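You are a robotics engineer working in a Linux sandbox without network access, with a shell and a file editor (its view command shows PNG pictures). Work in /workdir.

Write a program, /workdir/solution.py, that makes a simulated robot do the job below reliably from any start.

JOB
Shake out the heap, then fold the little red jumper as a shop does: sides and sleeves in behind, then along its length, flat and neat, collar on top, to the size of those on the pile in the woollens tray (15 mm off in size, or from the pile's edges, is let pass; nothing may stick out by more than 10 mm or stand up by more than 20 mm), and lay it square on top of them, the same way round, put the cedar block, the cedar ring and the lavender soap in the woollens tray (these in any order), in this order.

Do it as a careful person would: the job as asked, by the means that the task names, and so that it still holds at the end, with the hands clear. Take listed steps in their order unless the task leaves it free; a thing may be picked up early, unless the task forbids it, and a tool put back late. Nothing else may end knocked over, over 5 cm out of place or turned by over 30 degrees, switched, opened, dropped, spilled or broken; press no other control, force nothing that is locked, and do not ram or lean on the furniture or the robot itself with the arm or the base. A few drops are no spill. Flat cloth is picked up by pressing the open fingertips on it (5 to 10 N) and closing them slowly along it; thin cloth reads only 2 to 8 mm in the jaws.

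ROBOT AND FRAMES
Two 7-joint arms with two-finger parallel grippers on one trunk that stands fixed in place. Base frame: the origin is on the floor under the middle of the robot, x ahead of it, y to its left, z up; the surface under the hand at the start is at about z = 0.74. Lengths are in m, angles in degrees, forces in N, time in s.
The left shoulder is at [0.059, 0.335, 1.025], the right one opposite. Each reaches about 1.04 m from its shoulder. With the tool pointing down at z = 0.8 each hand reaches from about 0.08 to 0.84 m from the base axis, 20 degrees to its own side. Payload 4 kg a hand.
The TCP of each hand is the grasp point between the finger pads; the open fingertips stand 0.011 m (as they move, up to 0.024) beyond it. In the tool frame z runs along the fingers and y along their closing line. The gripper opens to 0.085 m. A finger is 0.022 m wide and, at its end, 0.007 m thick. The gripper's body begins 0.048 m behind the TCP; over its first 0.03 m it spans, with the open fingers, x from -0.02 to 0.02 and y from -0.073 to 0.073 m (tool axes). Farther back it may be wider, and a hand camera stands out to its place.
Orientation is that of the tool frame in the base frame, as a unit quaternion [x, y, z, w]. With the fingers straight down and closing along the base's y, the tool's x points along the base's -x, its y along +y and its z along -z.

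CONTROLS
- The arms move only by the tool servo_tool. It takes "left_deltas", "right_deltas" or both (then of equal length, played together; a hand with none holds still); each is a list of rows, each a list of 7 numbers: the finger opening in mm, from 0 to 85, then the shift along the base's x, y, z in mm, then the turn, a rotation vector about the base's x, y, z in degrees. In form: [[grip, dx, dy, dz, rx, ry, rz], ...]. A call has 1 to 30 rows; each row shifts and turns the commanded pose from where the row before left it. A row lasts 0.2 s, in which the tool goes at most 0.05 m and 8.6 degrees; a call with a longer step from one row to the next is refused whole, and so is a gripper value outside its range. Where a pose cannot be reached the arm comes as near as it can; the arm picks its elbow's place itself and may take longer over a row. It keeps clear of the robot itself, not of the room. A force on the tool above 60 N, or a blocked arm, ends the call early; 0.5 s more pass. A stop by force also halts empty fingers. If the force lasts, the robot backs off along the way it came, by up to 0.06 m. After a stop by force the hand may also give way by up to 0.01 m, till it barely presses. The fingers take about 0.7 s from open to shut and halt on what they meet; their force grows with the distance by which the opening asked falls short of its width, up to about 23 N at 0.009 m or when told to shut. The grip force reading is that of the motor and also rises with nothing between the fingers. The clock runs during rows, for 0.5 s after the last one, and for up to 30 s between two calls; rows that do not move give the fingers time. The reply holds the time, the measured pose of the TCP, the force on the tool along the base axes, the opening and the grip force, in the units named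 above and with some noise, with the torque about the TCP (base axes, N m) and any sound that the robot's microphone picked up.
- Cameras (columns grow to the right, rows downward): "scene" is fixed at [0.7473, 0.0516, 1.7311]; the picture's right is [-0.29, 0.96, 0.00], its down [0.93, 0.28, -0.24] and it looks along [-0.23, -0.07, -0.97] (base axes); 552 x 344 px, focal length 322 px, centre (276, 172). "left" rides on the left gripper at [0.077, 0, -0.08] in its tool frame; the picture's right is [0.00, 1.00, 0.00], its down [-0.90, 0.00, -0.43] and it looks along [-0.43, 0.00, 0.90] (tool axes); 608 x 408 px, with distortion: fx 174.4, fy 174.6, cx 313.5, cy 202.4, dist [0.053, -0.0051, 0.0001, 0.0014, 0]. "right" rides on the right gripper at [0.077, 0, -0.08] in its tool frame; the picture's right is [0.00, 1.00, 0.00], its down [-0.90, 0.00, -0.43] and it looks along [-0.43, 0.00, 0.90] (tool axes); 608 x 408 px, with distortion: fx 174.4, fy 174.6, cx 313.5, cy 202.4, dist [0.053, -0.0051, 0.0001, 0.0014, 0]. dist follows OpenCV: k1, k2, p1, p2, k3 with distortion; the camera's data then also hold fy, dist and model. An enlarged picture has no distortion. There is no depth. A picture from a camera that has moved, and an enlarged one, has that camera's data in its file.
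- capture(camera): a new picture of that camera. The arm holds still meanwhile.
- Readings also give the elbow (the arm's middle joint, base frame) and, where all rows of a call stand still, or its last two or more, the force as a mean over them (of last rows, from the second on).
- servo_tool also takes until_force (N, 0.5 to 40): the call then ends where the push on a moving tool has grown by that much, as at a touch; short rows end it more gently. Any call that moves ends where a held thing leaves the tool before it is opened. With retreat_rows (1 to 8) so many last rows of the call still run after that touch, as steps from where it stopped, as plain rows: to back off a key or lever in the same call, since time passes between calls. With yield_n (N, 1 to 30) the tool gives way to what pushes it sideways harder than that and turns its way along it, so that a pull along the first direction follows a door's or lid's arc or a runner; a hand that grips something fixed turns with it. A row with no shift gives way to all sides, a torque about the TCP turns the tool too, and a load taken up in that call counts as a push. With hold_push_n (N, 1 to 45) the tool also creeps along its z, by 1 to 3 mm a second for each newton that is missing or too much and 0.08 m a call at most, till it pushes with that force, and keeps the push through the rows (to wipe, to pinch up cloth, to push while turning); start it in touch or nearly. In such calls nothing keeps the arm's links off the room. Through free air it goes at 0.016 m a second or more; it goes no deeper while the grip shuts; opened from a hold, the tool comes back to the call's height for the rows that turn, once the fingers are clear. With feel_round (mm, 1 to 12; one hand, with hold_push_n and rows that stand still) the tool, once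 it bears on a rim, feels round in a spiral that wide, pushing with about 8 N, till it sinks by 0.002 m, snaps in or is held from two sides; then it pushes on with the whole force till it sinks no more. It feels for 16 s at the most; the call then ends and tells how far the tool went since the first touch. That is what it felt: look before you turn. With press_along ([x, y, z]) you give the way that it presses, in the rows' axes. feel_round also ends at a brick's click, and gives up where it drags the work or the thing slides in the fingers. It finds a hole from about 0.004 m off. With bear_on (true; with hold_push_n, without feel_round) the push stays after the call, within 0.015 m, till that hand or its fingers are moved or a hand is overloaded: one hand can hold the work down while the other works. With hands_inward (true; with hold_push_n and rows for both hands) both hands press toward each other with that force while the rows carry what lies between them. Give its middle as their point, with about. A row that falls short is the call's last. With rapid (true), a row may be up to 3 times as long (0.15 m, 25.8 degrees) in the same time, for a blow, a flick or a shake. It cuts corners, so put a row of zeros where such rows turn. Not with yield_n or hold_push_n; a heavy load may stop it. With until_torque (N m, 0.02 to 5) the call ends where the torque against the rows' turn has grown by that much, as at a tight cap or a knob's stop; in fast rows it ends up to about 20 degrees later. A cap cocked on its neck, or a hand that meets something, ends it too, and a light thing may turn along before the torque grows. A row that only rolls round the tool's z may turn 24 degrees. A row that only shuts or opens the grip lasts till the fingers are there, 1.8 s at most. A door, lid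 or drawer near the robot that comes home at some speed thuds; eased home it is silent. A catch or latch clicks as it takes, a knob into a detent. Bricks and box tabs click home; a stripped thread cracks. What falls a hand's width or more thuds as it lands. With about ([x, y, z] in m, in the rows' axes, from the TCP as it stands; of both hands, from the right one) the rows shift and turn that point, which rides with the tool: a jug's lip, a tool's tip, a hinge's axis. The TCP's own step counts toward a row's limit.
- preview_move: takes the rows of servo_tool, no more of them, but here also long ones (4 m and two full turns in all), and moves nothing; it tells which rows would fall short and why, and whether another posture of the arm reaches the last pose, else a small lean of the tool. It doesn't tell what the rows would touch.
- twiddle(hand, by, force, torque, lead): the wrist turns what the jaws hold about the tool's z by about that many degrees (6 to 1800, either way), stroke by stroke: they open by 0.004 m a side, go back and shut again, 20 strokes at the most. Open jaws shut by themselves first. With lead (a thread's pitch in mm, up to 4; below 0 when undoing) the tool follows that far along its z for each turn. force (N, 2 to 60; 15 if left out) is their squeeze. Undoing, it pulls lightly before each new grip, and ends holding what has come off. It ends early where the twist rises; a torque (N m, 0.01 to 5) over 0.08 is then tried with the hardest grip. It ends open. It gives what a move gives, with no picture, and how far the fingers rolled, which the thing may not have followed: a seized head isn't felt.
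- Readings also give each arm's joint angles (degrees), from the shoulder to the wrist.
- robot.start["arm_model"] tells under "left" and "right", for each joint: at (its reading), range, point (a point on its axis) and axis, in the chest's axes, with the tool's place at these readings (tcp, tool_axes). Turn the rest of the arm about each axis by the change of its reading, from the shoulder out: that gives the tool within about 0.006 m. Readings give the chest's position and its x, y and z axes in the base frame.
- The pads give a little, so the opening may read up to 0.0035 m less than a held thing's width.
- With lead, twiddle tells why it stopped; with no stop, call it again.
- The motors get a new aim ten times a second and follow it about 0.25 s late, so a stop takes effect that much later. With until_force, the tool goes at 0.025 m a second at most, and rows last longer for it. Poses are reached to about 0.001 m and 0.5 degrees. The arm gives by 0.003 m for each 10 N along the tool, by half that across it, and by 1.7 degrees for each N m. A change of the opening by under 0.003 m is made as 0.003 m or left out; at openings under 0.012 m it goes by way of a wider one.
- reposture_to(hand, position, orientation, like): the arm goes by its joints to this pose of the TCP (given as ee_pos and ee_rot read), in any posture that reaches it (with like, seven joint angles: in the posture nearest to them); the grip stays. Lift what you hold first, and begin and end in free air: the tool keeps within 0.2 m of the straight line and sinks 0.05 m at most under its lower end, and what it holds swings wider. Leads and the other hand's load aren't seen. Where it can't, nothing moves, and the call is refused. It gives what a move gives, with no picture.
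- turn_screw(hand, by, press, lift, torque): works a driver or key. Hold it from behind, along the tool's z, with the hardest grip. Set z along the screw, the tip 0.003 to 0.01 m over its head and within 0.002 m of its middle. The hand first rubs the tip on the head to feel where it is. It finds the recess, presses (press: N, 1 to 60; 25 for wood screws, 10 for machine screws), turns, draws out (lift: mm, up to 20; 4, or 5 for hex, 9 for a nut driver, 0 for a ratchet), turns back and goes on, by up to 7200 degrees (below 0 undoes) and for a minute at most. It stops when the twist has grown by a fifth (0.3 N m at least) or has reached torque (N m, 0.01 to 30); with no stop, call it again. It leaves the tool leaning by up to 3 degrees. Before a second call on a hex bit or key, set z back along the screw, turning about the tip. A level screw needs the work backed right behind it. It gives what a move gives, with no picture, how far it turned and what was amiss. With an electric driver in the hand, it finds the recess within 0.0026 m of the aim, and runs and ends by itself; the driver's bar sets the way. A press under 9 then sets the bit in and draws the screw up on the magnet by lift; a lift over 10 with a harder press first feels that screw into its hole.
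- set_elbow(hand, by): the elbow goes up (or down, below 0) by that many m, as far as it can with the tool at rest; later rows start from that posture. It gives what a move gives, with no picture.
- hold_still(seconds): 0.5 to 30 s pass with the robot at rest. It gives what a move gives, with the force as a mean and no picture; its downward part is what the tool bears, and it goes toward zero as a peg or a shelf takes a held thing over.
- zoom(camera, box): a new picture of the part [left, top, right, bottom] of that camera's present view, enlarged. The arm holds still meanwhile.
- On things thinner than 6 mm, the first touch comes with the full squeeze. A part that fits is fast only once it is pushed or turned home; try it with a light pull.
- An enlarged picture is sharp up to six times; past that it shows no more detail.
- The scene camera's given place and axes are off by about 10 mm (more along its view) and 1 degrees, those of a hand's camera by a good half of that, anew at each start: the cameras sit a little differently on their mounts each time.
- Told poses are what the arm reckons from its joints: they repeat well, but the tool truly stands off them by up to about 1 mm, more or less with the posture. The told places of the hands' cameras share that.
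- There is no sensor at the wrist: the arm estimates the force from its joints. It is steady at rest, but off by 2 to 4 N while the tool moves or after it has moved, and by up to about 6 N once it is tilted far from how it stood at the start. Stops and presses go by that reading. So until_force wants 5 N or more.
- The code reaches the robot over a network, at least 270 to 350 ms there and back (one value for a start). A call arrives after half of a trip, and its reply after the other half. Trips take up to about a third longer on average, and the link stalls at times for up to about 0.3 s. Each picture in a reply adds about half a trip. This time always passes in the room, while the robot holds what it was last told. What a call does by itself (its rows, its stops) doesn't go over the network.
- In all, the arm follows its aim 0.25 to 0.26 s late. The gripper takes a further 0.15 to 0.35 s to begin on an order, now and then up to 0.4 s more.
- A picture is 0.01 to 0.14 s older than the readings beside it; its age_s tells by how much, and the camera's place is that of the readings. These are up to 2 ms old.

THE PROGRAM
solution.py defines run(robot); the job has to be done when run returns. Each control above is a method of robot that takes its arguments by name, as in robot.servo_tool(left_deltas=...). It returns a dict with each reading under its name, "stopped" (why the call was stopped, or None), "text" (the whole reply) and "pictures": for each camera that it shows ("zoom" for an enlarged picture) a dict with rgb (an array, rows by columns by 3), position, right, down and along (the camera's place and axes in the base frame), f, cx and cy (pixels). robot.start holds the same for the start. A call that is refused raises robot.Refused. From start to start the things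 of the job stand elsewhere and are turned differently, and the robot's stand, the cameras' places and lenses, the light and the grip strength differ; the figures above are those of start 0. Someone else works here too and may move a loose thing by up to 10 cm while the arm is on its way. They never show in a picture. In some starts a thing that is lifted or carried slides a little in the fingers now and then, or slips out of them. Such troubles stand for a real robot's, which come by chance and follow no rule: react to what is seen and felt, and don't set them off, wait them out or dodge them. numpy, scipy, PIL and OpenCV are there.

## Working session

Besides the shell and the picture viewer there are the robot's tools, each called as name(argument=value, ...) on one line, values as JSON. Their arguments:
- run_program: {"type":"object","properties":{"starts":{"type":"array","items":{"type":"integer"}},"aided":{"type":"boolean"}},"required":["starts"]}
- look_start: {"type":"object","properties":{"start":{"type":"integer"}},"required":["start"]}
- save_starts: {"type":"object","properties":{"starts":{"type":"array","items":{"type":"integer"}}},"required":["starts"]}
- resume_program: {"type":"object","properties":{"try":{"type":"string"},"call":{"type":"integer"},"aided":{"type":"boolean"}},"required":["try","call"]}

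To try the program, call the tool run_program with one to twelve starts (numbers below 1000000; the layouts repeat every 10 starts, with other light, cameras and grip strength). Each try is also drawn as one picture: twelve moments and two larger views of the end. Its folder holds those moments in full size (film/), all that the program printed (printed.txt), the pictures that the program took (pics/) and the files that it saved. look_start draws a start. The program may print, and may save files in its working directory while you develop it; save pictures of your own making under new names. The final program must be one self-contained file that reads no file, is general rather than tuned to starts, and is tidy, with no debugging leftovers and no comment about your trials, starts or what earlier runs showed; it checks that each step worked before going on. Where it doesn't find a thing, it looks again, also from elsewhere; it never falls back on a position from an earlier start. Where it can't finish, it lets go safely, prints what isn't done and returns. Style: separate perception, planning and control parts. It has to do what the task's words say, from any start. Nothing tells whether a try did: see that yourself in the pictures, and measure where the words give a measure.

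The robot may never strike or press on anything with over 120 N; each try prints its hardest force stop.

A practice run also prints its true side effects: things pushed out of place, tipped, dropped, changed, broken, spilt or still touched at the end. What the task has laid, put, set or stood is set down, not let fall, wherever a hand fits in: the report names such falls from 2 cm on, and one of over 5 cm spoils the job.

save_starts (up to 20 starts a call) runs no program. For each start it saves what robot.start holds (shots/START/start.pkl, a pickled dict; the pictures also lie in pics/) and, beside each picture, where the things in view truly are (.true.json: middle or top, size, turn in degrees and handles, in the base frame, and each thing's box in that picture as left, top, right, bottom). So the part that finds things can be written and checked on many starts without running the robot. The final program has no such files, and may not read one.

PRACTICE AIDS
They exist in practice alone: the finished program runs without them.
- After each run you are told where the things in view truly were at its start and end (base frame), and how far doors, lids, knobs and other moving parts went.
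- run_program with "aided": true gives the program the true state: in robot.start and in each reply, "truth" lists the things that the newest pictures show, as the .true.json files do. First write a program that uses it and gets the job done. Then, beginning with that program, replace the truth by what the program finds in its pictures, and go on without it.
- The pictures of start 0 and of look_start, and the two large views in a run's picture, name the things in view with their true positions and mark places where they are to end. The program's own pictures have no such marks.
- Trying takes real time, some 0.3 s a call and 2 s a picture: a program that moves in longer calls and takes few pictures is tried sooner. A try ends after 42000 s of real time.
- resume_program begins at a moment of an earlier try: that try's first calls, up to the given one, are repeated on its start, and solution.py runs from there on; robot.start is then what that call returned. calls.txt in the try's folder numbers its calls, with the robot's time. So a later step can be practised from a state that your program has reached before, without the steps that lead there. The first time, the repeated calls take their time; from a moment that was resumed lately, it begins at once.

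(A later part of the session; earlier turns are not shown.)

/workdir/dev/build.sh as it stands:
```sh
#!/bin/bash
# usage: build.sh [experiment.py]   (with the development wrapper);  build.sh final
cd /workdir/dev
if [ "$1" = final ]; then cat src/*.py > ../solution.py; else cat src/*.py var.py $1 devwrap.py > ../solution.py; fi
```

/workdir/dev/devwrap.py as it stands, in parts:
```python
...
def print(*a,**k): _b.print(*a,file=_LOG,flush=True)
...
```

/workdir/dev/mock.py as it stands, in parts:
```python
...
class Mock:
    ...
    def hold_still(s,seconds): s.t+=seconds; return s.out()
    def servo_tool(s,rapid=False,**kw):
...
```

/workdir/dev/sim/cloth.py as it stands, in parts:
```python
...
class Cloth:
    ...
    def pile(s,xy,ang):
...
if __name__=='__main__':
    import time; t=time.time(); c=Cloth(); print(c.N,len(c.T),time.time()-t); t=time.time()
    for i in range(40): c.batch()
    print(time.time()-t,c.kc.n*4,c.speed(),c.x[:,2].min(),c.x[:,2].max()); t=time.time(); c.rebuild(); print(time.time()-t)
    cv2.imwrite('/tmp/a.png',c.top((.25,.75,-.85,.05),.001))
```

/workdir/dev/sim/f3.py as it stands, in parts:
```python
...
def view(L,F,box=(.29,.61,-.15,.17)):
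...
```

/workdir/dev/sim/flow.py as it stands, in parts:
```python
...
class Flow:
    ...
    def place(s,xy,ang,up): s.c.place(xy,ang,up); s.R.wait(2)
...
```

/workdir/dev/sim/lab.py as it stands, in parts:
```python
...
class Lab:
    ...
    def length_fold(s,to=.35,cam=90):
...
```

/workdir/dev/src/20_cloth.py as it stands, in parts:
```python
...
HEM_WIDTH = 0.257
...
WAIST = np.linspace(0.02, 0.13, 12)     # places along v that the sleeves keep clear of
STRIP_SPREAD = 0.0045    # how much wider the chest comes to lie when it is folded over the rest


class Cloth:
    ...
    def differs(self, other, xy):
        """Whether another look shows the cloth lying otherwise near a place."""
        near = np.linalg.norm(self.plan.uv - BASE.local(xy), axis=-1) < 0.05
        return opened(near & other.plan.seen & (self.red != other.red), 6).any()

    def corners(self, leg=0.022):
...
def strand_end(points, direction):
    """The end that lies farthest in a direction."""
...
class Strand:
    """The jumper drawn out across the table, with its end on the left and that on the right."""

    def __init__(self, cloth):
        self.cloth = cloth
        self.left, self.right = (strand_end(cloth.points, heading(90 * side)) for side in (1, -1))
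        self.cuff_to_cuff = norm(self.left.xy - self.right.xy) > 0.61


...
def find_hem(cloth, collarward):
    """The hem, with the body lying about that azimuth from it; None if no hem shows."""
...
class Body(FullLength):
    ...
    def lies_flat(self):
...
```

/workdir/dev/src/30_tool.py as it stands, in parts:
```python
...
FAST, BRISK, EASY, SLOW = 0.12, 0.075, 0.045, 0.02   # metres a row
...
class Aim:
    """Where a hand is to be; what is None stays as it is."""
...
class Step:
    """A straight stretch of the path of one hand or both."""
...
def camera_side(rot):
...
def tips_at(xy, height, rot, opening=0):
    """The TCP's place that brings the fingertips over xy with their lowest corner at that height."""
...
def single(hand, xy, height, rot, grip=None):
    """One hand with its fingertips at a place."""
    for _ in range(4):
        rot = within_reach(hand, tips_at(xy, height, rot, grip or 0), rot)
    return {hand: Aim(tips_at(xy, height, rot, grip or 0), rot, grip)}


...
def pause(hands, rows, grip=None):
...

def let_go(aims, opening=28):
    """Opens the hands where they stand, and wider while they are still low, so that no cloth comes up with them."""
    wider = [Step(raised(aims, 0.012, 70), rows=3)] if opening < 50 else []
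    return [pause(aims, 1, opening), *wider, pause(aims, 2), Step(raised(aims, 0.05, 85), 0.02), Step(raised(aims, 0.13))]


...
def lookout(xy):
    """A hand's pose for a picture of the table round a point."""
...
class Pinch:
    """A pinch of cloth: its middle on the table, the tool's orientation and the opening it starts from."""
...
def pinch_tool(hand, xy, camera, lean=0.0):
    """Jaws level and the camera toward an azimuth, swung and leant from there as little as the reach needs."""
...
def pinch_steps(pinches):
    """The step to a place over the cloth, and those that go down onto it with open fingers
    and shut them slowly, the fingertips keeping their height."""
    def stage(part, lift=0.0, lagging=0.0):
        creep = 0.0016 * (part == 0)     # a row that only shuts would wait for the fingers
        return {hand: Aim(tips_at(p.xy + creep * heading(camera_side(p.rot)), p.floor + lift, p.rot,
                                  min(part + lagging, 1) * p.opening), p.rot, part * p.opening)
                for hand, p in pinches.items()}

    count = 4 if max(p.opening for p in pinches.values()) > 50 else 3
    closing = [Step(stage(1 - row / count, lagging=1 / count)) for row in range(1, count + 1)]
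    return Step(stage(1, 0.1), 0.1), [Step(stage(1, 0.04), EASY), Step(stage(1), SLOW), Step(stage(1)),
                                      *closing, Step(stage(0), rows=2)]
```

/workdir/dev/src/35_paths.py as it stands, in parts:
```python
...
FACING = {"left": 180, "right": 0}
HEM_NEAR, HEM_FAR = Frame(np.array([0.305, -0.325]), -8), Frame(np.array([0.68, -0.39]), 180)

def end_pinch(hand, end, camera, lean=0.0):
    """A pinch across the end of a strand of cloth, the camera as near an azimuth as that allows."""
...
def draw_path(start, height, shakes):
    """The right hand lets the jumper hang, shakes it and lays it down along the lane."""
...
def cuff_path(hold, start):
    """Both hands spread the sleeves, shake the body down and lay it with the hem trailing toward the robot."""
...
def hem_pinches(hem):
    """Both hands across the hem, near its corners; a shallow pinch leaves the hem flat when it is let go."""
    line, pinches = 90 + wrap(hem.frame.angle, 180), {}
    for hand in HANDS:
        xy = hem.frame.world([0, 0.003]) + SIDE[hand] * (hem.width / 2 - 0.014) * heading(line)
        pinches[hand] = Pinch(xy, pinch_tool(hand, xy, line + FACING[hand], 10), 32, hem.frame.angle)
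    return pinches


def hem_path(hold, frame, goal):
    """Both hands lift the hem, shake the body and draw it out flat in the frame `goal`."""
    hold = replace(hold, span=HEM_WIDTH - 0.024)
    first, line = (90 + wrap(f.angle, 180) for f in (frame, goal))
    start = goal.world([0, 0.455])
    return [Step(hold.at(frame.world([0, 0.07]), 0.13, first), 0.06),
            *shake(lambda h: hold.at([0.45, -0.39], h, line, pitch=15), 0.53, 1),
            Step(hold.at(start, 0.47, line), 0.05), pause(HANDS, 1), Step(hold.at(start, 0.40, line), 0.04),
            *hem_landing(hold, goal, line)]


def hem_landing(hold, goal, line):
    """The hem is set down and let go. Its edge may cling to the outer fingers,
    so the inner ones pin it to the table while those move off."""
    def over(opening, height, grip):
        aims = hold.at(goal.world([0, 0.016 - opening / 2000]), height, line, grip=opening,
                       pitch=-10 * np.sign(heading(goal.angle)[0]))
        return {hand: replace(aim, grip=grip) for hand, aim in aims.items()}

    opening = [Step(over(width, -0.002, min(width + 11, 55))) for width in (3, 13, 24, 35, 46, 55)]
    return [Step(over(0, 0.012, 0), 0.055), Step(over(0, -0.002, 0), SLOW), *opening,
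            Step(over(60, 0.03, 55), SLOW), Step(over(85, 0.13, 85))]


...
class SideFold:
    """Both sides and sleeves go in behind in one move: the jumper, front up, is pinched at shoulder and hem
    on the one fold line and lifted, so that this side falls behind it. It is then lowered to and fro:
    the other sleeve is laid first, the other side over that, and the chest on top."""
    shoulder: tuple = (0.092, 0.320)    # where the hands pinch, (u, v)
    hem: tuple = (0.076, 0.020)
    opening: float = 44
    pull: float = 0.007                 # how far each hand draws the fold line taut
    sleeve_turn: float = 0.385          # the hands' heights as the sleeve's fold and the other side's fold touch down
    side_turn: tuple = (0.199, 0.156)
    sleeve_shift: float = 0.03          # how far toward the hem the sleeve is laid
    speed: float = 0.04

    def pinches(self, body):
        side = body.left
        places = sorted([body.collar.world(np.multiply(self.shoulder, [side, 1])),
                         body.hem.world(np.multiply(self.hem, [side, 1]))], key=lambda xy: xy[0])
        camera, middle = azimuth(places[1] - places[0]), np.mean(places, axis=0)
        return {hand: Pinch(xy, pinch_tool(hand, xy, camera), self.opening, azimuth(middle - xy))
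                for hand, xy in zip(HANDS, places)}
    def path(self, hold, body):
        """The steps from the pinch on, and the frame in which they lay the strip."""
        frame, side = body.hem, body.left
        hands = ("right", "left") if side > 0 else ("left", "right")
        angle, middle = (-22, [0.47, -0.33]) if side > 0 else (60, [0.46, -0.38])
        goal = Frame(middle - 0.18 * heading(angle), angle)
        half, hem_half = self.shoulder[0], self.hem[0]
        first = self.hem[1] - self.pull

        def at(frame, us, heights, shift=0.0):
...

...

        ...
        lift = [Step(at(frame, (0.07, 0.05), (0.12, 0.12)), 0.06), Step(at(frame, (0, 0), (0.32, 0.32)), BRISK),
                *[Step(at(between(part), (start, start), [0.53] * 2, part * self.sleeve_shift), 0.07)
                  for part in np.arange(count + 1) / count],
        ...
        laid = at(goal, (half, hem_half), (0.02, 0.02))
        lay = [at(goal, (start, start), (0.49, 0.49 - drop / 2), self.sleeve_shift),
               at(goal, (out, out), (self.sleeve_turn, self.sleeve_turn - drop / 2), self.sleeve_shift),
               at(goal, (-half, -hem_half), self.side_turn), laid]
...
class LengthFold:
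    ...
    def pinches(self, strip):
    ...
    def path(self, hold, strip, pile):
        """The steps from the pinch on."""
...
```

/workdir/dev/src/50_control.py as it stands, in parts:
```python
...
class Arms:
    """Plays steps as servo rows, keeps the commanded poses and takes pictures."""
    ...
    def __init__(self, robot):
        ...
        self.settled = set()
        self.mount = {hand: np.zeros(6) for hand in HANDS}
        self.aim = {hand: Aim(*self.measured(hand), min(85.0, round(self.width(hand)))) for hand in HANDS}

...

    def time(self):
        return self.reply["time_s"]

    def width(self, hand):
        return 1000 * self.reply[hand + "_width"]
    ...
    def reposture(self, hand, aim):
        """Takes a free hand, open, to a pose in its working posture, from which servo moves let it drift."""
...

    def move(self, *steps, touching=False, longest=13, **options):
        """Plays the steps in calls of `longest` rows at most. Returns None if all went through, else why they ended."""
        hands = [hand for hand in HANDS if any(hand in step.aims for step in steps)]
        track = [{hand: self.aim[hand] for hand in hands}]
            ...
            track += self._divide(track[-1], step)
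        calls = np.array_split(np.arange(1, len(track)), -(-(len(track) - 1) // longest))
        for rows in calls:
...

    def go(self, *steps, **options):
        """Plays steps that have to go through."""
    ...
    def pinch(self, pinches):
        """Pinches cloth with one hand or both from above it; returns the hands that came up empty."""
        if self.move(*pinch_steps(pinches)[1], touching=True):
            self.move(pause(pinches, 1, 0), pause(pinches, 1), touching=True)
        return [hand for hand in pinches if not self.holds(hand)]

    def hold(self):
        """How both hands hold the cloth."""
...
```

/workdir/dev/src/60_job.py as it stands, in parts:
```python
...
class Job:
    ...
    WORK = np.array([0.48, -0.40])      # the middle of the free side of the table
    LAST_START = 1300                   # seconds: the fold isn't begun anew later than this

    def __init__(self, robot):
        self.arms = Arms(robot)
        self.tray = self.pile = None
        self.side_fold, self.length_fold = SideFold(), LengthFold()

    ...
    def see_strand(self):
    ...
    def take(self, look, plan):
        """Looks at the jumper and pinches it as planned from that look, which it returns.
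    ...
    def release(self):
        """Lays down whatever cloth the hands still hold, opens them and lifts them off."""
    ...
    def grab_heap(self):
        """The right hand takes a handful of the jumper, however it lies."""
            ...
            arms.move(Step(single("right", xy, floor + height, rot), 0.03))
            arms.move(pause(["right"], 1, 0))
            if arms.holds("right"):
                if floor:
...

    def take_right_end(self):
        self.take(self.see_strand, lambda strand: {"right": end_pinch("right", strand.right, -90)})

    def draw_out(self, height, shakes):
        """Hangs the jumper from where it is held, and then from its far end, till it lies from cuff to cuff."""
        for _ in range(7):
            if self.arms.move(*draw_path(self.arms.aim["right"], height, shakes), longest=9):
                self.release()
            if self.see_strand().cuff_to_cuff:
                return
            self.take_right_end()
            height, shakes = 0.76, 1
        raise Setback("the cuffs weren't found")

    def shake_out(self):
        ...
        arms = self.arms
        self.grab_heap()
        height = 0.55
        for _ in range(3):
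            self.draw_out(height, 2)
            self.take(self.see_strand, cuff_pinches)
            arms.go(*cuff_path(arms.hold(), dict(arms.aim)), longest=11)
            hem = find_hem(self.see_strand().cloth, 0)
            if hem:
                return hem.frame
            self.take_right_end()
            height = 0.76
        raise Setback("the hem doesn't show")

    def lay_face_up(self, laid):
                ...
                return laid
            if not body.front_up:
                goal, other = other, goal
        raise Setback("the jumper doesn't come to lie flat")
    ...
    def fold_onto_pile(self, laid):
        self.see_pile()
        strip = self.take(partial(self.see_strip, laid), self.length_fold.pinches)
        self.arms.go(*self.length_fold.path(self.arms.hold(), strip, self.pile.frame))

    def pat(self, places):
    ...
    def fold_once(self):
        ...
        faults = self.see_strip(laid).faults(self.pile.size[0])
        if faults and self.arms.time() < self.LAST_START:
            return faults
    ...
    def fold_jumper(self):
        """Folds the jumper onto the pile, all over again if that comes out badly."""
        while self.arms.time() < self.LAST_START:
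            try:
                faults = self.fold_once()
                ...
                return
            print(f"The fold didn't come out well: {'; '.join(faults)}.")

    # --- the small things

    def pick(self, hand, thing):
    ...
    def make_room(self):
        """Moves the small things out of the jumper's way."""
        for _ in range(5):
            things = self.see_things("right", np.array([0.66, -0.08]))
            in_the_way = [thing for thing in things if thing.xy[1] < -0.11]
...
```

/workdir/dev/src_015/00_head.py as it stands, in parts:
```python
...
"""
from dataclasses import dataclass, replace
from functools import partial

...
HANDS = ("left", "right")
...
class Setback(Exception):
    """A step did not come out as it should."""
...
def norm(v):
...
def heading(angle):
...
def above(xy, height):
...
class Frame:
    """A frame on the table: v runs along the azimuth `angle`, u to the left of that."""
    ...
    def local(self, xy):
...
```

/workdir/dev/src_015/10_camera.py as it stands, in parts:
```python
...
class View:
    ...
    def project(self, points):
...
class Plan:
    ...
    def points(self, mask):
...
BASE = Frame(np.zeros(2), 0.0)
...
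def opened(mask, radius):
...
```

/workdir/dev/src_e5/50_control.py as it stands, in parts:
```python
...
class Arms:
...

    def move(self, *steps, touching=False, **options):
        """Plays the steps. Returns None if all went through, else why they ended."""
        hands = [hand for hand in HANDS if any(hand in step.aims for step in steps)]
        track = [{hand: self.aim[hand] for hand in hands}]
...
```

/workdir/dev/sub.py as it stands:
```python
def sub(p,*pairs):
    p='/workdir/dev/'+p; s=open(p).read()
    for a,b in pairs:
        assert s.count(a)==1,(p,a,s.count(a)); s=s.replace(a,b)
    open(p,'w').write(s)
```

```bash
cd /workdir/dev; cat src/15_things.py src/17_tray.py src/40_grasp.py; cat dry.py dry0.py
```

```text
def tints(plan):
    """How much redder and how much bluer than the table each cell is."""
    logs = np.log(cv2.GaussianBlur(plan.rgb, (0, 0), 1.0) + 4)
    red, blue = logs[..., 0] - logs[..., 1], logs[..., 2] - logs[..., 1]
    pale = plan.seen & (np.abs(red) < 0.17) & (logs[..., 1] > np.log(45))
    if not pale.any():
        return red, blue
    return red - np.median(red[pale]), blue - np.median(blue[pale])


@dataclass
class Thing:
    """A small thing: its middle on the table and the azimuth of its long side."""
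    name: str
    xy: np.ndarray
    angle: float
    pixel: np.ndarray
    view: View


THING_SIZE = {"cedar block": (0.045, 0.028, 0.020), "cedar ring": (0.037, 0.037, 0.017),
              "lavender soap": (0.050, 0.032, 0.020)}
THING_MIDDLE = 0.0095
ROUNDING = 0.003     # what the rounded edges take off the outline


def silhouette(plan, name, xy, angle, floor):
    """The cells that a small thing would cover if it lay there."""
    length, width, height = np.array(THING_SIZE[name]) - ROUNDING
    if name == "cedar ring":
        outline = length / 2 * heading(np.arange(0, 360, 15)).T
    else:
        outline = np.array([[1, 1], [1, -1], [-1, -1], [-1, 1]]) * [width / 2, length / 2]
    eye, level = plan.view.position[:2], plan.view.position[2] - TABLE
    points = np.vstack([eye + (Frame(xy, angle).world(outline) - eye) * (level - plan.height) / (level - z)
                        for z in (floor + ROUNDING / 2, floor + ROUNDING / 2 + height)])
    cells = np.round(16 * (plan.frame.local(points) - plan.corner) / plan.step).astype(np.int32)
    return cv2.fillConvexPoly(np.zeros(plan.seen.shape, np.uint8), cv2.convexHull(cells), 1, shift=4) > 0


def things_in(plan, lavender, cedar, least_fit=0.78):
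    """The small things that these two masks of a plan show whole."""
    floor, lit = plan.height - THING_MIDDLE, plan.seen & (plan.rgb.max(-1) > 26)
    things = []
    for names, mask in ((["lavender soap"], lavender), (["cedar block", "cedar ring"], cedar)):
        count, labels, stats, _ = cv2.connectedComponentsWithStats(opened(lit & mask, 2).astype(np.uint8))
        for label in range(1, count):
            left, top, columns, rows, area = stats[label]
            if not 500 < area < 3800:
                continue
            u, v = plan.corner + np.array([left + columns / 2, top + rows / 2]) * plan.step
            patch = Plan(plan.view, plan.frame, (u - 0.05, u + 0.05), (v - 0.05, v + 0.05), plan.height)
            solid = ndimage.binary_fill_holes(plan.sample(labels == label, plan.frame.world(patch.uv)) > 0.5)
            if not patch.seen[grown(solid, 3)].all():
                continue
            xy = patch.points(solid).mean(0)
            fits = []
            for name in names:
                for angle in [0] if name == "cedar ring" else range(0, 180, 3):
                    shape = silhouette(patch, name, xy, angle, floor)
                    fits.append(((shape & solid).sum() / (shape | solid).sum(), name, angle))
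            fit, name, angle = max(fits)
            if fit > least_fit:
                things.append(Thing(name, xy, angle, plan.view.project(above(xy, plan.height))[0], plan.view))
    return things


def find_things(view):
    """The small things on the table."""
    plan = Plan(view, BASE, (-0.45, 0.35), (0.5, 0.92), THING_MIDDLE)
    red, blue = tints(plan)
    return things_in(plan, blue > 0.2, red > 0.33)


def calibrate(sightings):
    """How each hand camera sits on its mount, from (hand, thing) sightings out of several poses."""
    places, groups = [], []
    for _, thing in sightings:
        near = [i for i, place in enumerate(places) if norm(place - thing.xy) < 0.033]
        groups.append(near[0] if near else len(places))
        if not near:
            places.append(thing.xy)
    spread = np.tile([0.009] * 3 + [0.004] * 3, 2)

    def misfit(x):
        mounts = dict(zip(HANDS, x[:12].reshape(2, 6)))
        misses = [View(thing.view.picture, mounts[hand]).on_plane([thing.pixel], THING_MIDDLE)[0]
                  - x[12:].reshape(-1, 2)[group] for (hand, thing), group in zip(sightings, groups)]
        return np.r_[np.ravel(misses) / 0.0007, 0.5 * x[:12] / spread]

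    fit = least_squares(misfit, np.r_[np.zeros(12), np.ravel(places)], loss="soft_l1", x_scale=0.005)
    fit = least_squares(misfit, fit.x, loss="cauchy", f_scale=1.5, x_scale=0.005)
    return dict(zip(HANDS, fit.x[:12].reshape(2, 6)))


@dataclass
class Box:
    """A rectangle on the table; its size is given along u and along v of its frame."""
    frame: Frame
    size: np.ndarray

    def corners(self, margin=0.0):
        return self.frame.world(np.array([[1, 1], [1, -1], [-1, -1], [-1, 1]]) * (self.size / 2 + margin))

    def contains(self, xy, margin=0.0):
        return bool(np.all(np.abs(self.frame.local(xy)) < self.size / 2 + margin))

    def right_of(self, xy, margin):
        """The point, moved out to the rectangle's right if it is nearer than the margin."""
        return self.frame.world([-self.size[0] / 2 - margin, self.frame.local(xy)[1]]) if self.contains(xy, margin) else xy

    def carried(self, before, after):
        """The rectangle after a frame that bears it has gone from `before` to `after`."""
        angle = self.frame.angle + after.angle - before.angle
        return Box(Frame(after.world(before.local(self.frame.origin)), angle), self.size)


def fit_box(plan, mask, near=0.0):
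    """The rectangle that the mask's sides follow, its v axis within 45 degrees of `near`."""
    outline = max(cv2.findContours(mask.astype(np.uint8), cv2.RETR_EXTERNAL, cv2.CHAIN_APPROX_NONE)[0], key=len)
    points = plan.world(outline[:, 0])
    angle = near + wrap(-cv2.minAreaRect(outline)[2] - near + plan.frame.angle, 90)
    uv = Frame(np.zeros(2), angle).local(points)

    def gaps(x):
        return (np.abs(Frame(x[:2], x[2]).local(points)) - x[3:] / 2).max(1) / 0.001

    fit = least_squares(gaps, [*plan.points(mask).mean(0), angle, *np.ptp(uv, axis=0)],
                        loss="soft_l1", x_scale=[0.01, 0.01, 5, 0.01, 0.01]).x
    return Box(Frame(fit[:2], fit[2]), fit[3:] + plan.step)


TRAY_RIM, TRAY_FLOOR, TRAY_WALL = 0.022, 0.005, 0.006
PILE_TOP, PILE_EDGE, FOLDED_THICKNESS = 0.056, 0.04, 0.026
PILE_ROUNDING = 0.007       # what the shaded, rounded edges take off the pile's outline


def wood_mask(plan):
    red, blue = tints(plan)
    return plan.seen & (red > 0.1) & (red < 0.5) & (blue < -0.25)


def find_tray(view):
    """The tray's rim, or None."""
    plan = Plan(view, BASE, (-0.2, 0.245), (0.245, 0.66), TRAY_RIM)
    wood = largest(opened(closed(wood_mask(plan), 3), 1))
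    if wood.sum() * plan.step ** 2 < 0.012:
        return None
    hull = cv2.convexHull(np.argwhere(wood)[:, ::-1].astype(np.int32))
    tray = fit_box(plan, cv2.fillConvexPoly(np.zeros(wood.shape, np.uint8), hull, 1) > 0)
    return tray if np.all((tray.size > 0.24) & (tray.size < 0.32)) else None


def find_pile(view, tray):
    """The top jumper of the pile, or None."""
    plan = Plan(view, tray.frame, (-0.2, 0.2), (-0.2, 0.2), PILE_EDGE)
    rim = view.on_plane(view.project([above(xy, TRAY_RIM) for xy in tray.corners(-0.003)]), PILE_EDGE)
    cells = np.round((plan.frame.local(rim) - plan.corner) / plan.step).astype(np.int32)
    inside = cv2.fillConvexPoly(np.zeros(plan.seen.shape, np.uint8), cells, 1) > 0
    red, _ = tints(plan)
    green = plan.rgb[..., 1]
    middle = np.linalg.norm(plan.uv, axis=-1) < 0.04
    knit = inside & (red < 0.6 * np.median(red[middle]) + 0.4 * np.percentile(red[inside], 75))
    knit &= green > 0.45 * np.median(green[middle])
    knit = largest(opened(ndimage.binary_fill_holes(closed(opened(knit, 2), 4)), 8))
    if not knit.any():
        return None
    pile = fit_box(plan, knit)
    return Box(pile.frame, pile.size + PILE_ROUNDING) if np.all((pile.size > 0.15) & (pile.size < 0.22)) else None


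def things_in_tray(view, tray):
    """The small things in the tray's free strip, told from its floor by their colours."""
    half = tray.size / 2 - TRAY_WALL / 2
    plan = Plan(view, tray.frame, (half[0] - 0.086, half[0]), (-half[1], half[1]), TRAY_FLOOR + THING_MIDDLE)
    red, blue = (tint - np.median(tint) for tint in tints(plan))
    cedar = ndimage.binary_fill_holes((red > 0.16) & (plan.rgb[..., 0] > 0.38 * np.median(plan.rgb[..., 0])))
    return things_in(plan, blue > 0.45, opened(cedar, 5), 0.66)


GRASP_LEAN = 30
CARRY_HEIGHT = 0.04


@dataclass
class Grasp:
    """A grasp of a small thing: the camera's side, which the fingers lean to, and the width between them."""
    hand: str
    xy: np.ndarray
    camera: float
    width: float

    def at(self, height, grip=None):
        """The hand with the thing's foot at that height."""
        rot = tool(self.camera, GRASP_LEAN)
        tips = self.xy + 0.004 * heading(self.camera)
        return {self.hand: Aim(tips_at(tips, height + 0.0025, rot, self.width), rot, grip)}

    def possible(self):
        return reaches(self.hand, self.xy, tool(self.camera, GRASP_LEAN))


def plan_grasp(hand, thing, others):
    """The grasp with most room for the fingers, by the thing's ends if it can; None if it is out of reach."""
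    length, width, _ = 1000 * np.array(THING_SIZE[thing.name])
    out = outward(hand, thing.xy)
    sides = [(thing.angle + 90, length), (thing.angle, width)] if length > width else \
        [(out + turn, width) for turn in (0, 30, -30, 60, -60)]
    grasps = [Grasp(hand, thing.xy, out + wrap(camera - out, 180), across) for camera, across in sides]

    def room(grasp):
        fingers = Frame(grasp.xy, grasp.camera).world(np.outer([1, -1], [grasp.width / 2000 + 0.012, 0]))
        return min([0.045] + [norm(finger - other.xy) for finger in fingers for other in others])

    return max(filter(Grasp.possible, grasps), key=room, default=None)


def plan_parking(grasp, thing, others, tray):
    """A free place beyond the tray for a thing in the right hand, turned so that the left one can take it."""
    camera = -25 if grasp.width > 33 or thing.name == "cedar ring" else 65
    spots = [np.array([tray.corners()[:, 0].max() + ahead, y]) for ahead in (0.06, 0.09, 0.12)
             for y in np.arange(-0.06, 0.17, 0.02)]
    places = [replace(grasp, xy=xy, camera=camera) for xy in spots]
    return max(filter(Grasp.possible, places), key=lambda p: min([0.09] + [norm(p.xy - o.xy) for o in others]))


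def plan_berth(grasp, tray, pile, taken):
    """A place for a thing in the left hand in the tray's strip left of the pile, off those taken, and the way in."""
    beside = tray.frame.local(pile.corners())[:, 0].max() + 0.003
    middle = (beside + tray.size[0] / 2 - TRAY_WALL) / 2
    berths = [tray.frame.world([middle, v]) for v in np.arange(-0.06, 0.09, 0.012)]
    berth = max(berths, key=lambda xy: min([0.066] + [norm(xy - other) for other in taken]))
    entry = tray.frame.world([middle + 0.015, tray.size[1] / 2 + 0.05])
    return replace(grasp, xy=berth, camera=tray.frame.angle - 90), entry
# ---- dry run: synthetic cloth pictures, hands kept above the real heap
import inspect as _ins
_rng=np.random.default_rng(0); _n={}
def _body(r,l):
    """outline with sleeves: 't' trailing, 'n' aside, 'f' folded"""
    def half(m):
        if m=='f': return np.array([[0,0],[.08,0],[.085,.1],[.088,.22],[.085,.28],[.082,.338],[.061,.352],[.047,.369],[0,.356]])
        sl={'t':[[.20,.25],[.16,.43],[.11,.43],[.11,.326]],'n':[[.30,.33],[.27,.37],[.17,.3],[.128,.316]]}[m]
        return np.vstack([[[0,0]],HALF_BODY[:4],sl,HALF_BODY[5:]])
    return np.vstack([half(r),half(l)[::-1]*[-1,1]])
def _draw(s,hand,P,h=.004):
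    a=s.arms; p,r=a.measured(hand); cam=dict(a.robot.start['pictures'][hand]); cam.update(position=p+r.apply([.077,0,-.08]),right=r.apply([0,1,0]),down=r.apply([-.903,0,-.43]),along=r.apply([-.43,0,.903]))
    im=np.full_like(cam['rgb'],150); v=View(cam); P=np.vstack([np.linspace(a_,b,10) for a_,b in zip(P,np.roll(P,-1,0))])
    cv2.fillPoly(im,[np.clip(v.project([above(x,h) for x in P]),-3000,3000).round().astype(np.int32)],(120,40,20))
    cam['rgb']=im; return View(cam)
_R=lambda m:_rng.uniform(-m,m); _jog=lambda f:Frame(f.origin+[_R(.006),_R(.006)],f.angle+_R(3)); _S={}
def _see(s,around=Job.WORK,height=0.004,closer=True):
    s.clear('left'); s.arms.reposture('right',lookout(around)); return Cloth(_draw(s,'right',_S['P'],_S['h']),height)
def _after(name,f):
    g=globals()[name]
    def w(*a): _S['P']=f(*a); _S['h']=.004; return g(*a)
    globals()[name]=w
_S.update(P=np.array([.46,-.32])+0.08*heading(np.arange(0,360,30)).T,h=.004)
def _strand(*a):
    _n['d']=_n.get('d',0)+1; e=(-.88 if _n['d']%2==0 else -.7)+_R(.03); x=.46+_R(.06); return np.array([[.44,-.18],[.48,-.18],[.52,-.5],[x+.02,e],[x-.02,e],[.4,-.5]])
_after('draw_path',_strand)
_TH=np.array([[0,0],[.1285,0],[.14,.1],[.25,.18],[.38,.18],[.38,.21],[0,.206]])
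_after('cuff_path',lambda *a:Frame(np.array([.37+_R(.03),-.52+_R(.03)]),_R(14)).world(np.vstack([_TH,_TH[::-1]*[-1,1]])))
def _hem(h,f,goal): _n['lay']=_n.get('lay',0)+1; return _jog(goal).world(_body('t','t'))
_after('hem_path',_hem); _after('sleeve_path',lambda b,t:b.hem.world(_body('n','n')))
_sp=SideFold.path
def _sp2(s,h,b):
    r=_sp(s,h,b); _S['P']=_jog(r[1]).world(_body('f','f')); return r
SideFold.path=_sp2
_lp=LengthFold.path
def _lp2(s,h,st,pile):
    _S.update(P=Frame(pile.world([0,-.275]),pile.angle).world(np.maximum(_body('f','f'),[-1,.185])),h=.075); return _lp(s,h,st,pile)
LengthFold.path=_lp2
def front_seam(view,frame,h): return 0.03 if (_n.get('lay',0)+_n['k'])%2 else 0
def _packet(s):
    s.see_tray()
    for u in (0.0,0.09): s.arms.travel("left", Aim(above(s.pile.frame.world([u, -0.07]), 0.34), tool(s.pile.frame.angle), 85)); v=_draw(s,'left',_S['P'],.075) if u==0 else v
    return Packet([v,v],s.pile)
Job.see_packet=_packet; Job.see_cloth=_see
Cloth.differs=lambda s,o,xy:_rng.random()<.06
Arms.holds=lambda s,h:s.aim[h].grip==0
_tips_at=tips_at; DRY=0.115
def _high(xy,height,rot,opening=0): return _tips_at(xy,max(height,DRY) if xy[1]<-0.13 else height,rot,opening)
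_fj=Exp.fold_jumper
def _fj2(s):
    global tips_at,_rng; _n['k']=s.k; _rng=np.random.default_rng(s.k); tips_at=_high; _fj(s); tips_at=_tips_at
Exp.fold_jumper=_fj2
# ---- dry run: synthetic cloth pictures, hands kept above the real heap
import inspect as _ins
_rng=np.random.default_rng(0); _n={}
def _body(r,l):
    """outline with sleeves: 't' trailing, 'n' aside, 'f' folded"""
    def half(m):
        if m=='f': return np.array([[0,0],[.08,0],[.085,.1],[.088,.22],[.085,.28],[.082,.338],[.061,.352],[.047,.369],[0,.356]])
        sl={'t':[[.20,.25],[.16,.43],[.11,.43],[.11,.326]],'n':[[.30,.33],[.27,.37],[.17,.3],[.128,.316]]}[m]
        return np.vstack([[[0,0]],HALF_BODY[:4],sl,HALF_BODY[5:]])
    return np.vstack([half(r),half(l)[::-1]*[-1,1]])
def _draw(s,hand,P,h=.004):
    a=s.arms; p,r=a.measured(hand); cam=dict(a.robot.start['pictures'][hand]); cam.update(position=p+r.apply([.077,0,-.08]),right=r.apply([0,1,0]),down=r.apply([-.903,0,-.43]),along=r.apply([-.43,0,.903]))
    im=np.full_like(cam['rgb'],150); v=View(cam); P=np.vstack([np.linspace(a_,b,10) for a_,b in zip(P,np.roll(P,-1,0))])
    cv2.fillPoly(im,[np.clip(v.project([above(x,h) for x in P]),-3000,3000).round().astype(np.int32)],(120,40,20))
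    cam['rgb']=im; return View(cam)
_R=lambda m:_rng.uniform(-m,m); _jog=lambda f:Frame(f.origin+[_R(.006),_R(.006)],f.angle+_R(3)); _S={}
def _see(s,around=Job.WORK,height=0.004,closer=True):
    s.clear('left'); s.arms.reposture('right',lookout(around)); return Cloth(_draw(s,'right',_S['P'],_S['h']),height)
def _after(name,f):
    g=globals()[name]
    def w(*a): _S['P']=f(*a); _S['h']=.004; return g(*a)
    globals()[name]=w
_S.update(P=np.array([.46,-.32])+0.08*heading(np.arange(0,360,30)).T,h=.004)
def _strand(*a):
    _n['d']=_n.get('d',0)+1; e=(-.88 if _n['d']%2==0 else -.7)+_R(.03); x=.46+_R(.06); return np.array([[.44,-.18],[.48,-.18],[.52,-.5],[x+.02,e],[x-.02,e],[.4,-.5]])
_after('draw_path',_strand)
_TH=np.array([[0,0],[.1285,0],[.14,.1],[.25,.18],[.38,.18],[.38,.21],[0,.206]])
_after('cuff_path',lambda *a:Frame(np.array([.37+_R(.03),-.52+_R(.03)]),_R(14)).world(np.vstack([_TH,_TH[::-1]*[-1,1]])))
def _hem(h,f,goal): _n['lay']=_n.get('lay',0)+1; return _jog(goal).world(_body('t','t'))
_after('hem_path',_hem); _after('sleeve_path',lambda b,t:b.hem.world(_body('n','n')))
_sp=SideFold.path
def _sp2(s,h,b):
    r=_sp(s,h,b); _S['P']=_jog(r[1]).world(_body('f','f')); return r
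SideFold.path=_sp2
_lp=LengthFold.path
def _lp2(s,h,st,pile):
    _S.update(P=Frame(pile.world([0,-.275]),pile.angle).world(np.maximum(_body('f','f'),[-1,.185])),h=.075); return _lp(s,h,st,pile)
LengthFold.path=_lp2
def front_seam(view,frame,h): return 0.03 if (_n.get('lay',0)+_n['k'])%2 else 0
def _packet(s):
    s.see_tray()
    for u in (0.0,0.09): s.arms.travel("left", Aim(above(s.pile.frame.world([u, -0.07]), 0.34), tool(s.pile.frame.angle), 85)); v=_draw(s,'left',_S['P'],.075) if u==0 else v
    return Packet([v,v],s.pile)
Job.see_packet=_packet; Job.see_cloth=_see
Cloth.differs=lambda s,o,xy:_rng.random()<.06
Arms.holds=lambda s,h:s.aim[h].grip==0
_tips_at=tips_at; DRY=-1
def _high(xy,height,rot,opening=0): return _tips_at(xy,max(height,DRY) if xy[1]<-0.13 else height,rot,opening)
_fj=Exp.fold_jumper
def _fj2(s):
    global tips_at,_rng; _n['k']=s.k; _rng=np.random.default_rng(s.k); tips_at=_high; _fj(s); tips_at=_tips_at
Exp.fold_jumper=_fj2
```

```bash
cd /workdir/dev; rm -rf src_016; cp -r src src_016; cat > /tmp/ed.py <<'E'
import sys; sys.path.insert(0,'/workdir/dev')
from sub import sub
sub('src/00_head.py',("from dataclasses import dataclass, replace\n","import time\nfrom dataclasses import dataclass, replace\n"))
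sub('src/20_cloth.py',
('''        """Whether another look shows the cloth lying otherwise near a place."""
        near = np.linalg.norm(self.plan.uv - BASE.local(xy), axis=-1) < 0.05
        return opened(near & other.plan.seen & (self.red != other.red), 6).any()
''','''        """Whether a look from a hand over a place shows the cloth lying otherwise there."""
        near = np.linalg.norm(self.plan.uv - BASE.local(xy), axis=-1) < 0.05
        pixels = other.view.project([above(point, self.plan.height) for point in self.plan.points(near)])
        near[near] = pixels[:, 1] < other.view.centre[1] + FINGERS_BELOW * other.view.focal[1]
        return opened(near & other.plan.seen & (self.red != other.red), 6).any()
'''),
('''STRIP_SPREAD = 0.0045    # how much wider the chest comes to lie when it is folded over the rest
''','''STRIP_SPREAD = 0.0045   # how much wider the chest comes to lie when it is folded over the rest
FINGERS_BELOW = 0.09    # in focal lengths under the middle of a hand's picture, its own fingers begin
'''),
('''with its end on the left and that on the right."""''','''with its ends on the left and on the right and its nearest part."""'''),
('''        self.left, self.right = (strand_end(cloth.points, heading(90 * side)) for side in (1, -1))
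''','''        self.left, self.right, self.near = (strand_end(cloth.points, heading(angle)) for angle in (90, -90, 180))
'''))
sub('src/30_tool.py',
('''def let_go(aims, opening=28):''','''def crept(aims, grip=None):
    """The hands a hair farther on: in a row that only shuts, the arms would wait for the fingers."""
    return {hand: Aim(aim.pos + 0.0016 * np.r_[heading(camera_side(aim.rot)), 0], aim.rot, grip)
            for hand, aim in aims.items()}


def shut(aims):
    return [Step(crept(aims, 0)), pause(aims, 4)]


def let_go(aims, opening=28):'''),
('''    """The step to a place over the cloth, and those that go down onto it with open fingers
    and shut them slowly, the fingertips keeping their height."""
    def stage(part, lift=0.0, lagging=0.0):
        creep = 0.0016 * (part == 0)     # a row that only shuts would wait for the fingers
        return {hand: Aim(tips_at(p.xy + creep * heading(camera_side(p.rot)), p.floor + lift, p.rot,
                                  min(part + lagging, 1) * p.opening), p.rot, part * p.opening)
                for hand, p in pinches.items()}

    count = 4 if max(p.opening for p in pinches.values()) > 50 else 3
    closing = [Step(stage(1 - row / count, lagging=1 / count)) for row in range(1, count + 1)]
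    return Step(stage(1, 0.1), 0.1), [Step(stage(1, 0.04), EASY), Step(stage(1), SLOW), Step(stage(1)),
                                      *closing, Step(stage(0), rows=2)]
''','''    """The step to a place over the cloth, those that go down onto it with open fingers
    and those that shut them slowly, the fingertips keeping their height."""
    def stage(part, lift=0.0, lagging=0.0):
        return {hand: Aim(tips_at(p.xy, p.floor + lift, p.rot, (part + lagging) * p.opening), p.rot, part * p.opening)
                for hand, p in pinches.items()}

    count = 4 if max(p.opening for p in pinches.values()) > 50 else 3
    closing = [stage(row / count, lagging=1 / count) for row in range(count - 1, -1, -1)]
    return (Step(stage(1, 0.1), 0.1), [Step(stage(1, 0.04), EASY), Step(stage(1), SLOW)],
            [*map(Step, closing[:-1]), Step(crept(closing[-1], 0)), Step(crept(stage(0), 0), rows=2)])
'''))
sub('src/35_paths.py',
("Frame(np.array([0.305, -0.325]), -8)","Frame(np.array([0.315, -0.325]), -8)"),
("(hem.width / 2 - 0.014)","(hem.width / 2 - 0.017)"),
("span=HEM_WIDTH - 0.024","span=HEM_WIDTH - 0.030"),
('''    opening = [Step(over(width, -0.002, min(width + 11, 55))) for width in (3, 13, 24, 35, 46, 55)]
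    return [Step(over(0, 0.012, 0), 0.055), Step(over(0, -0.002, 0), SLOW), *opening,
''','''    opening = [Step(over(width, -0.004, min(width + 11, 55))) for width in (3, 13, 24, 35, 46, 55)]
    return [Step(over(0, 0.012, 0), 0.055), Step(over(0, -0.003, 0), SLOW), *opening,
'''),
("    sleeve_shift: float = 0.03          # how far toward the hem the sleeve is laid\n",""),
('''        angle, middle = (-22, [0.47, -0.33]) if side > 0 else (60, [0.46, -0.38])
''','''        angle, middle, hemward = (-22, [0.47, -0.33], 0.03) if side > 0 else (60, [0.46, -0.38], 0.015)
'''),
("part * self.sleeve_shift), 0.07)","part * hemward), 0.07)"),
("(0.49, 0.49 - drop / 2), self.sleeve_shift)","(0.49, 0.49 - drop / 2), hemward)"),
("self.sleeve_turn - drop / 2), self.sleeve_shift)","self.sleeve_turn - drop / 2), hemward)"),
("the other sleeve is laid first, the other side over that, and the chest on top.","the other sleeve is laid first, a little hemward, the other side over that, and the chest on top."))
sub('src/40_grasp.py',("np.arange(-0.06, 0.17, 0.02)","np.arange(-0.06, 0.13, 0.02)"))
sub('src/50_control.py',
('''        self.mount = {hand: np.zeros(6) for hand in HANDS}
''','''        self.rows_a_call = 6
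        self.mount = {hand: np.zeros(6) for hand in HANDS}
'''),
('''    def time(self):
        return self.reply["time_s"]

''',''),
('''    def move(self, *steps, touching=False, longest=13, **options):
        """Plays the steps in calls of `longest` rows at most. Returns None if all went through, else why they ended."""
''','''    def move(self, *steps, touching=False, **options):
        """Plays the steps in short calls, each checked. Returns None if all went through, else why they ended."""
'''),
("// longest))","// self.rows_a_call))"),
('''        if self.move(*pinch_steps(pinches)[1], touching=True):
            self.move(pause(pinches, 1, 0), pause(pinches, 1), touching=True)
''','''        _, descent, closing = pinch_steps(pinches)
        if self.move(*descent, touching=True) or self.move(*closing, touching=True):
            self.move(*shut({hand: self.aim[hand] for hand in pinches}), touching=True)
'''))
sub('src/60_job.py',
('''    LAST_START = 1300                   # seconds: the fold isn't begun anew later than this
''','''    PATIENCE = 24000                    # seconds of real time after which the fold isn't begun anew
'''),
('''        self.tray = self.pile = None
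''','''        self.last_start = time.monotonic() + self.PATIENCE
        self.tray = self.pile = None
'''),
('''            arms.move(pause(["right"], 1, 0))
''','''            arms.move(*shut({"right": arms.aim["right"]}))
'''),
('''    def take_right_end(self):
        self.take(self.see_strand, lambda strand: {"right": end_pinch("right", strand.right, -90)})

    def draw_out(self, height, shakes):
        """Hangs the jumper from where it is held, and then from its far end, till it lies from cuff to cuff."""
        for _ in range(7):
            if self.arms.move(*draw_path(self.arms.aim["right"], height, shakes), longest=9):
                self.release()
            if self.see_strand().cuff_to_cuff:
                return
            self.take_right_end()
            height, shakes = 0.76, 1
        raise Setback("the cuffs weren't found")
''','''    def grab_body(self):
        """The right hand takes the part of the body that sticks out, so that what is wound round the sleeves drops."""
        self.take(self.see_strand, lambda strand: {"right": end_pinch("right", strand.near, 0)})

    def draw_out(self):
        """Hangs the jumper from where it is held, and then from its far end, till it lies from cuff to cuff."""
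        height, shakes = 0.55, 2
        for turn in range(7):
            if turn:
                self.take(self.see_strand, lambda strand: {"right": end_pinch("right", strand.right, -90)})
                height, shakes = 0.76, 1
            if self.arms.move(*draw_path(self.arms.aim["right"], height, shakes)):
                self.release()
            if self.see_strand().cuff_to_cuff:
                return
        raise Setback("the cuffs weren't found")
'''),
('''        self.grab_heap()
        height = 0.55
        for _ in range(3):
            self.draw_out(height, 2)
            self.take(self.see_strand, cuff_pinches)
            arms.go(*cuff_path(arms.hold(), dict(arms.aim)), longest=11)
            hem = find_hem(self.see_strand().cloth, 0)
            if hem:
                return hem.frame
            self.take_right_end()
            height = 0.76
''','''        for grab in (self.grab_heap, self.grab_body, self.grab_body):
            grab()
            self.draw_out()
            self.take(self.see_strand, cuff_pinches)
            arms.go(*cuff_path(arms.hold(), dict(arms.aim)))
            hem = find_hem(self.see_strand().cloth, 0)
            if hem:
                return hem.frame
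'''),
('''        for _ in range(4):
            hem = self.take(partial(self.see_hem, laid), hem_pinches)''','''        for turn in range(4):
            hem = self.take(partial(self.see_hem, laid), hem_pinches)'''),
('''            if not body.front_up:
''','''            if not body.front_up and (body.lies_flat() or turn == 0):
'''),
('''        strip = self.take(partial(self.see_strip, laid), self.length_fold.pinches)
        self.arms.go(*self.length_fold.path(self.arms.hold(), strip, self.pile.frame))
''','''        with self.arms.stepwise():
            strip = self.take(partial(self.see_strip, laid), self.length_fold.pinches)
            self.arms.go(*self.length_fold.path(self.arms.hold(), strip, self.pile.frame))
'''),
("if faults and self.arms.time() < self.LAST_START:","if faults and time.monotonic() < self.last_start:"),
("        while self.arms.time() < self.LAST_START:\n","        for _ in range(5):\n"),
('''            print(f"The fold didn't come out well: {'; '.join(faults)}.")
''','''            print(f"The fold didn't come out well: {'; '.join(faults)}.")
            if time.monotonic() > self.last_start:
                return
'''))
sub('src/50_control.py',('''    def go(self, *steps, **options):''','''    @contextmanager
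    def stepwise(self):
        """Shorter calls still, while the hands work on many layers."""
        usual, self.rows_a_call = self.rows_a_call, 4
        try:
            yield
        finally:
            self.rows_a_call = usual

    def go(self, *steps, **options):'''))
sub('src/00_head.py',("import time\n","import time\nfrom contextlib import contextmanager\n"))
E
python3 /tmp/ed.py; cat var.py
```

```text
VAR={322.0: 0, 391.9: 1, 301.6: 2, 297.3: 3, 387.3: 4, 308.5: 5, 295.2: 6, 401.3: 7, 342.0: 8, 303.6: 9, 415.2: 10, 457.0: 11, 384.5: 12, 288.3: 13, 472.6: 18, 327.2: 15, 398.6: 16, 269.2: 17, 441.4: 19}
```

```bash
cd /workdir/runs; python3 - <<'E'
import glob,re
for d in sorted(glob.glob('016_*')):
    try: T={int(l.split()[0]):float(l.split()[1]) for l in open(d+'/calls.txt') if l[0].isdigit()}
    except Exception as e: continue
    L=open(d+'/log.txt').read().split('\n'); out=[]; prev=''
    for l in L:
        m=re.match(r'\[(\d+)\] (\w+)(?: n(\d+)r? (\d+)s)?',l)
        if not m: continue
        k=int(m[1])
        if m[2]=='servo' and m[3] in('11','12') and prev=='capture' and k in T: out.append(f"n{m[3]}:{T[k]-T[k-1]-.2*int(m[3])-.85:.1f}({m[4]})")
        prev=m[2]
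    print(d,*out)
E
```

```text
016_start100 n12:1.2(99) n12:0.3(78) n11:1.3(214) n11:1.4(124) n11:2.3(182) n11:6.0(301) n12:1.4(59) n11:1.4(86) n12:2.1(185)
016_start102 n12:2.2(151) n12:0.4(83) n11:1.4(232) n12:0.9(89) n11:1.2(153) n12:1.3(340)
016_start103 n12:1.4(118) n12:1.1(98) n11:1.2(196) n12:1.3(173) n11:1.1(202) n12:2.0(273)
016_start105 n12:1.0(83) n12:1.3(144) n11:1.0(212) n11:0.9(116) n11:1.9(175) n11:1.6(154)
016_start106 n12:1.2(104) n12:0.5(90) n12:1.1(113) n12:2.6(179) n12:0.7(70) n12:1.1(63) n12:1.2(33)
016_start107 n12:1.2(120) n12:0.2(35) n11:1.5(246) n11:1.0(116) n11:2.3(233) n11:1.9(113)
016_start110 n12:1.6(125) n12:1.2(151) n11:1.3(222) n11:1.5(167) n12:1.2(100) n11:1.4(174) n12:2.1(256)
016_start111 n12:1.1(106) n12:6.0(380) n11:1.6(224) n11:1.2(120) n12:1.2(89) n11:1.8(193) n12:2.0(207)
```

```bash
cd /workdir/dev; cat > t10.py <<'E'
def run(robot):
    a=Arms(robot); t=[robot.hold_still(seconds=.5)['time_s']]
    def go(tag,rows):
        o=robot.servo_tool(right_deltas=rows); print('  ==',tag,round(o['time_s']-t[0]-.2*len(rows),2),o['right_width']); t[0]=o['time_s']
    for c in (0,.3,.6,1.1,1.6,2.2,3.2):
        go('open',[[70,5,0,0,0,0,0],[70,-5,0,0,0,0,0],[70,0,0,0,0,0,0],[70,0,0,0,0,0,0]])
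        go(f'creep {c}',[[g,c,0,0,0,0,0] for g in (52,35,17,0)]+[[0,0,0,0,0,0,0]]*2)
    for r in (.3,.6,1.2):
        go('open',[[70,5,0,0,0,0,0],[70,-5,0,0,0,0,0],[70,0,0,0,0,0,0],[70,0,0,0,0,0,0]])
        go(f'turn {r}',[[g,0,0,0,0,0,r] for g in (52,35,17,0)]+[[0,0,0,0,0,0,0]]*2)
    a=Arms(robot); a.reposture('right',lookout([.5,-.6]))
    for op,fl in ((70,-.003),(32,-.003),(32,-.006),(70,-.006)):
        xy=np.array([.5,-.7]); P={'right':Pinch(xy,pinch_tool('right',xy,-60),op,0,fl)}
        a.go(pinch_steps(P)[0]); print('PINCH',op,fl); a.pinch(P); a.go(*let_go({'right':a.aim['right']}))
E
./build.sh t10.py; OMP_NUM_THREADS=1 python3 mock.py 0 | tail -12 | cut -c1-150
```

```text
[34] servo n5 0s t=60.9 R[0.5,-0.699,0.757] w42.0 F[0,0,0] q[-65,66,-53,77,55,64,-55]
[35] servo n5 0s t=62.8 R[0.5,-0.701,0.758] w5.0 F[0,0,0] q[-65,66,-54,76,55,64,-55]
[36] servo n5 0s t=64.6 R[0.5,-0.701,0.77] w70.0 F[0,0,0] q[-65,65,-54,76,54,65,-55]
[37] servo n5 0s t=66.4 R[0.5,-0.701,0.888] w85.0 F[0,0,0] q[-66,57,-59,70,47,78,-50]
[38] servo n1 0s t=67.5 R[0.5,-0.699,0.85] w70.0 F[0,0,0] q[-66,59,-58,73,49,73,-52]
PINCH 70 -0.006
[39] servo n5 0s t=69.3 R[0.499,-0.699,0.75] w70.0 F[0,0,0] q[-65,67,-53,77,55,63,-56]
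[40] servo n6 0s t=71.4 R[0.5,-0.7,0.758] w5.0 F[0,0,0] q[-65,66,-53,76,55,64,-55]
[41] servo n5 0s t=73.2 R[0.5,-0.7,0.77] w70.0 F[0,0,0] q[-65,65,-54,76,54,65,-55]
[42] servo n5 0s t=75.1 R[0.5,-0.7,0.888] w85.0 F[0,0,0] q[-66,57,-59,70,47,78,-50]
real 0
```

run_program(starts=[0], aided=true)

```text
start 0: the program ran to its end; ended at 98 s after 44 calls; force stops 0; side effects: none; picture: runs/019_start0/film.png
truly, at the start (base frame, m): little red jumper middle [0.471, -0.312, 0.764], its own corners (two of the hem, then the upper outer ends) [[0.484, -0.216, 0.745], [0.559, -0.398, 0.743], [0.496, -0.355, 0.748], [0.416, -0.318, 0.743]], the middle of its top edge [0.537, -0.288, 0.741], 20% lying open; cedar block middle [0.666, 0.179, 0.75], turned -82.0 degrees; woollens tray top [0.415, 0.075, 0.745], turned -88.0 degrees; cedar ring middle [0.631, -0.098, 0.748], turned 74.0 degrees; lavender soap middle [0.717, -0.227, 0.75], turned -65.0 degrees; folded jumper middle [0.435, 0.045, 0.783], turned -87.0 degrees; folded jumper middle [0.439, 0.053, 0.758], turned -90.0 degrees; woollens tray middle [0.415, 0.075, 0.751], turned -88.0 degrees
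truly, at the end (base frame, m): little red jumper middle [0.471, -0.312, 0.764], its own corners (two of the hem, then the upper outer ends) [[0.484, -0.216, 0.745], [0.559, -0.398, 0.743], [0.496, -0.355, 0.748], [0.416, -0.318, 0.743]], the middle of its top edge [0.537, -0.288, 0.741], 20% lying open; cedar block middle [0.666, 0.179, 0.75], turned -82.0 degrees; woollens tray top [0.415, 0.075, 0.745], turned -88.0 degrees; cedar ring middle [0.631, -0.098, 0.748], turned 74.0 degrees; lavender soap middle [0.717, -0.227, 0.75], turned -65.0 degrees; folded jumper middle [0.435, 0.045, 0.783], turned -87.0 degrees; folded jumper middle [0.439, 0.053, 0.758], turned -90.0 degrees; woollens tray middle [0.415, 0.075, 0.751], turned -88.0 degrees
```

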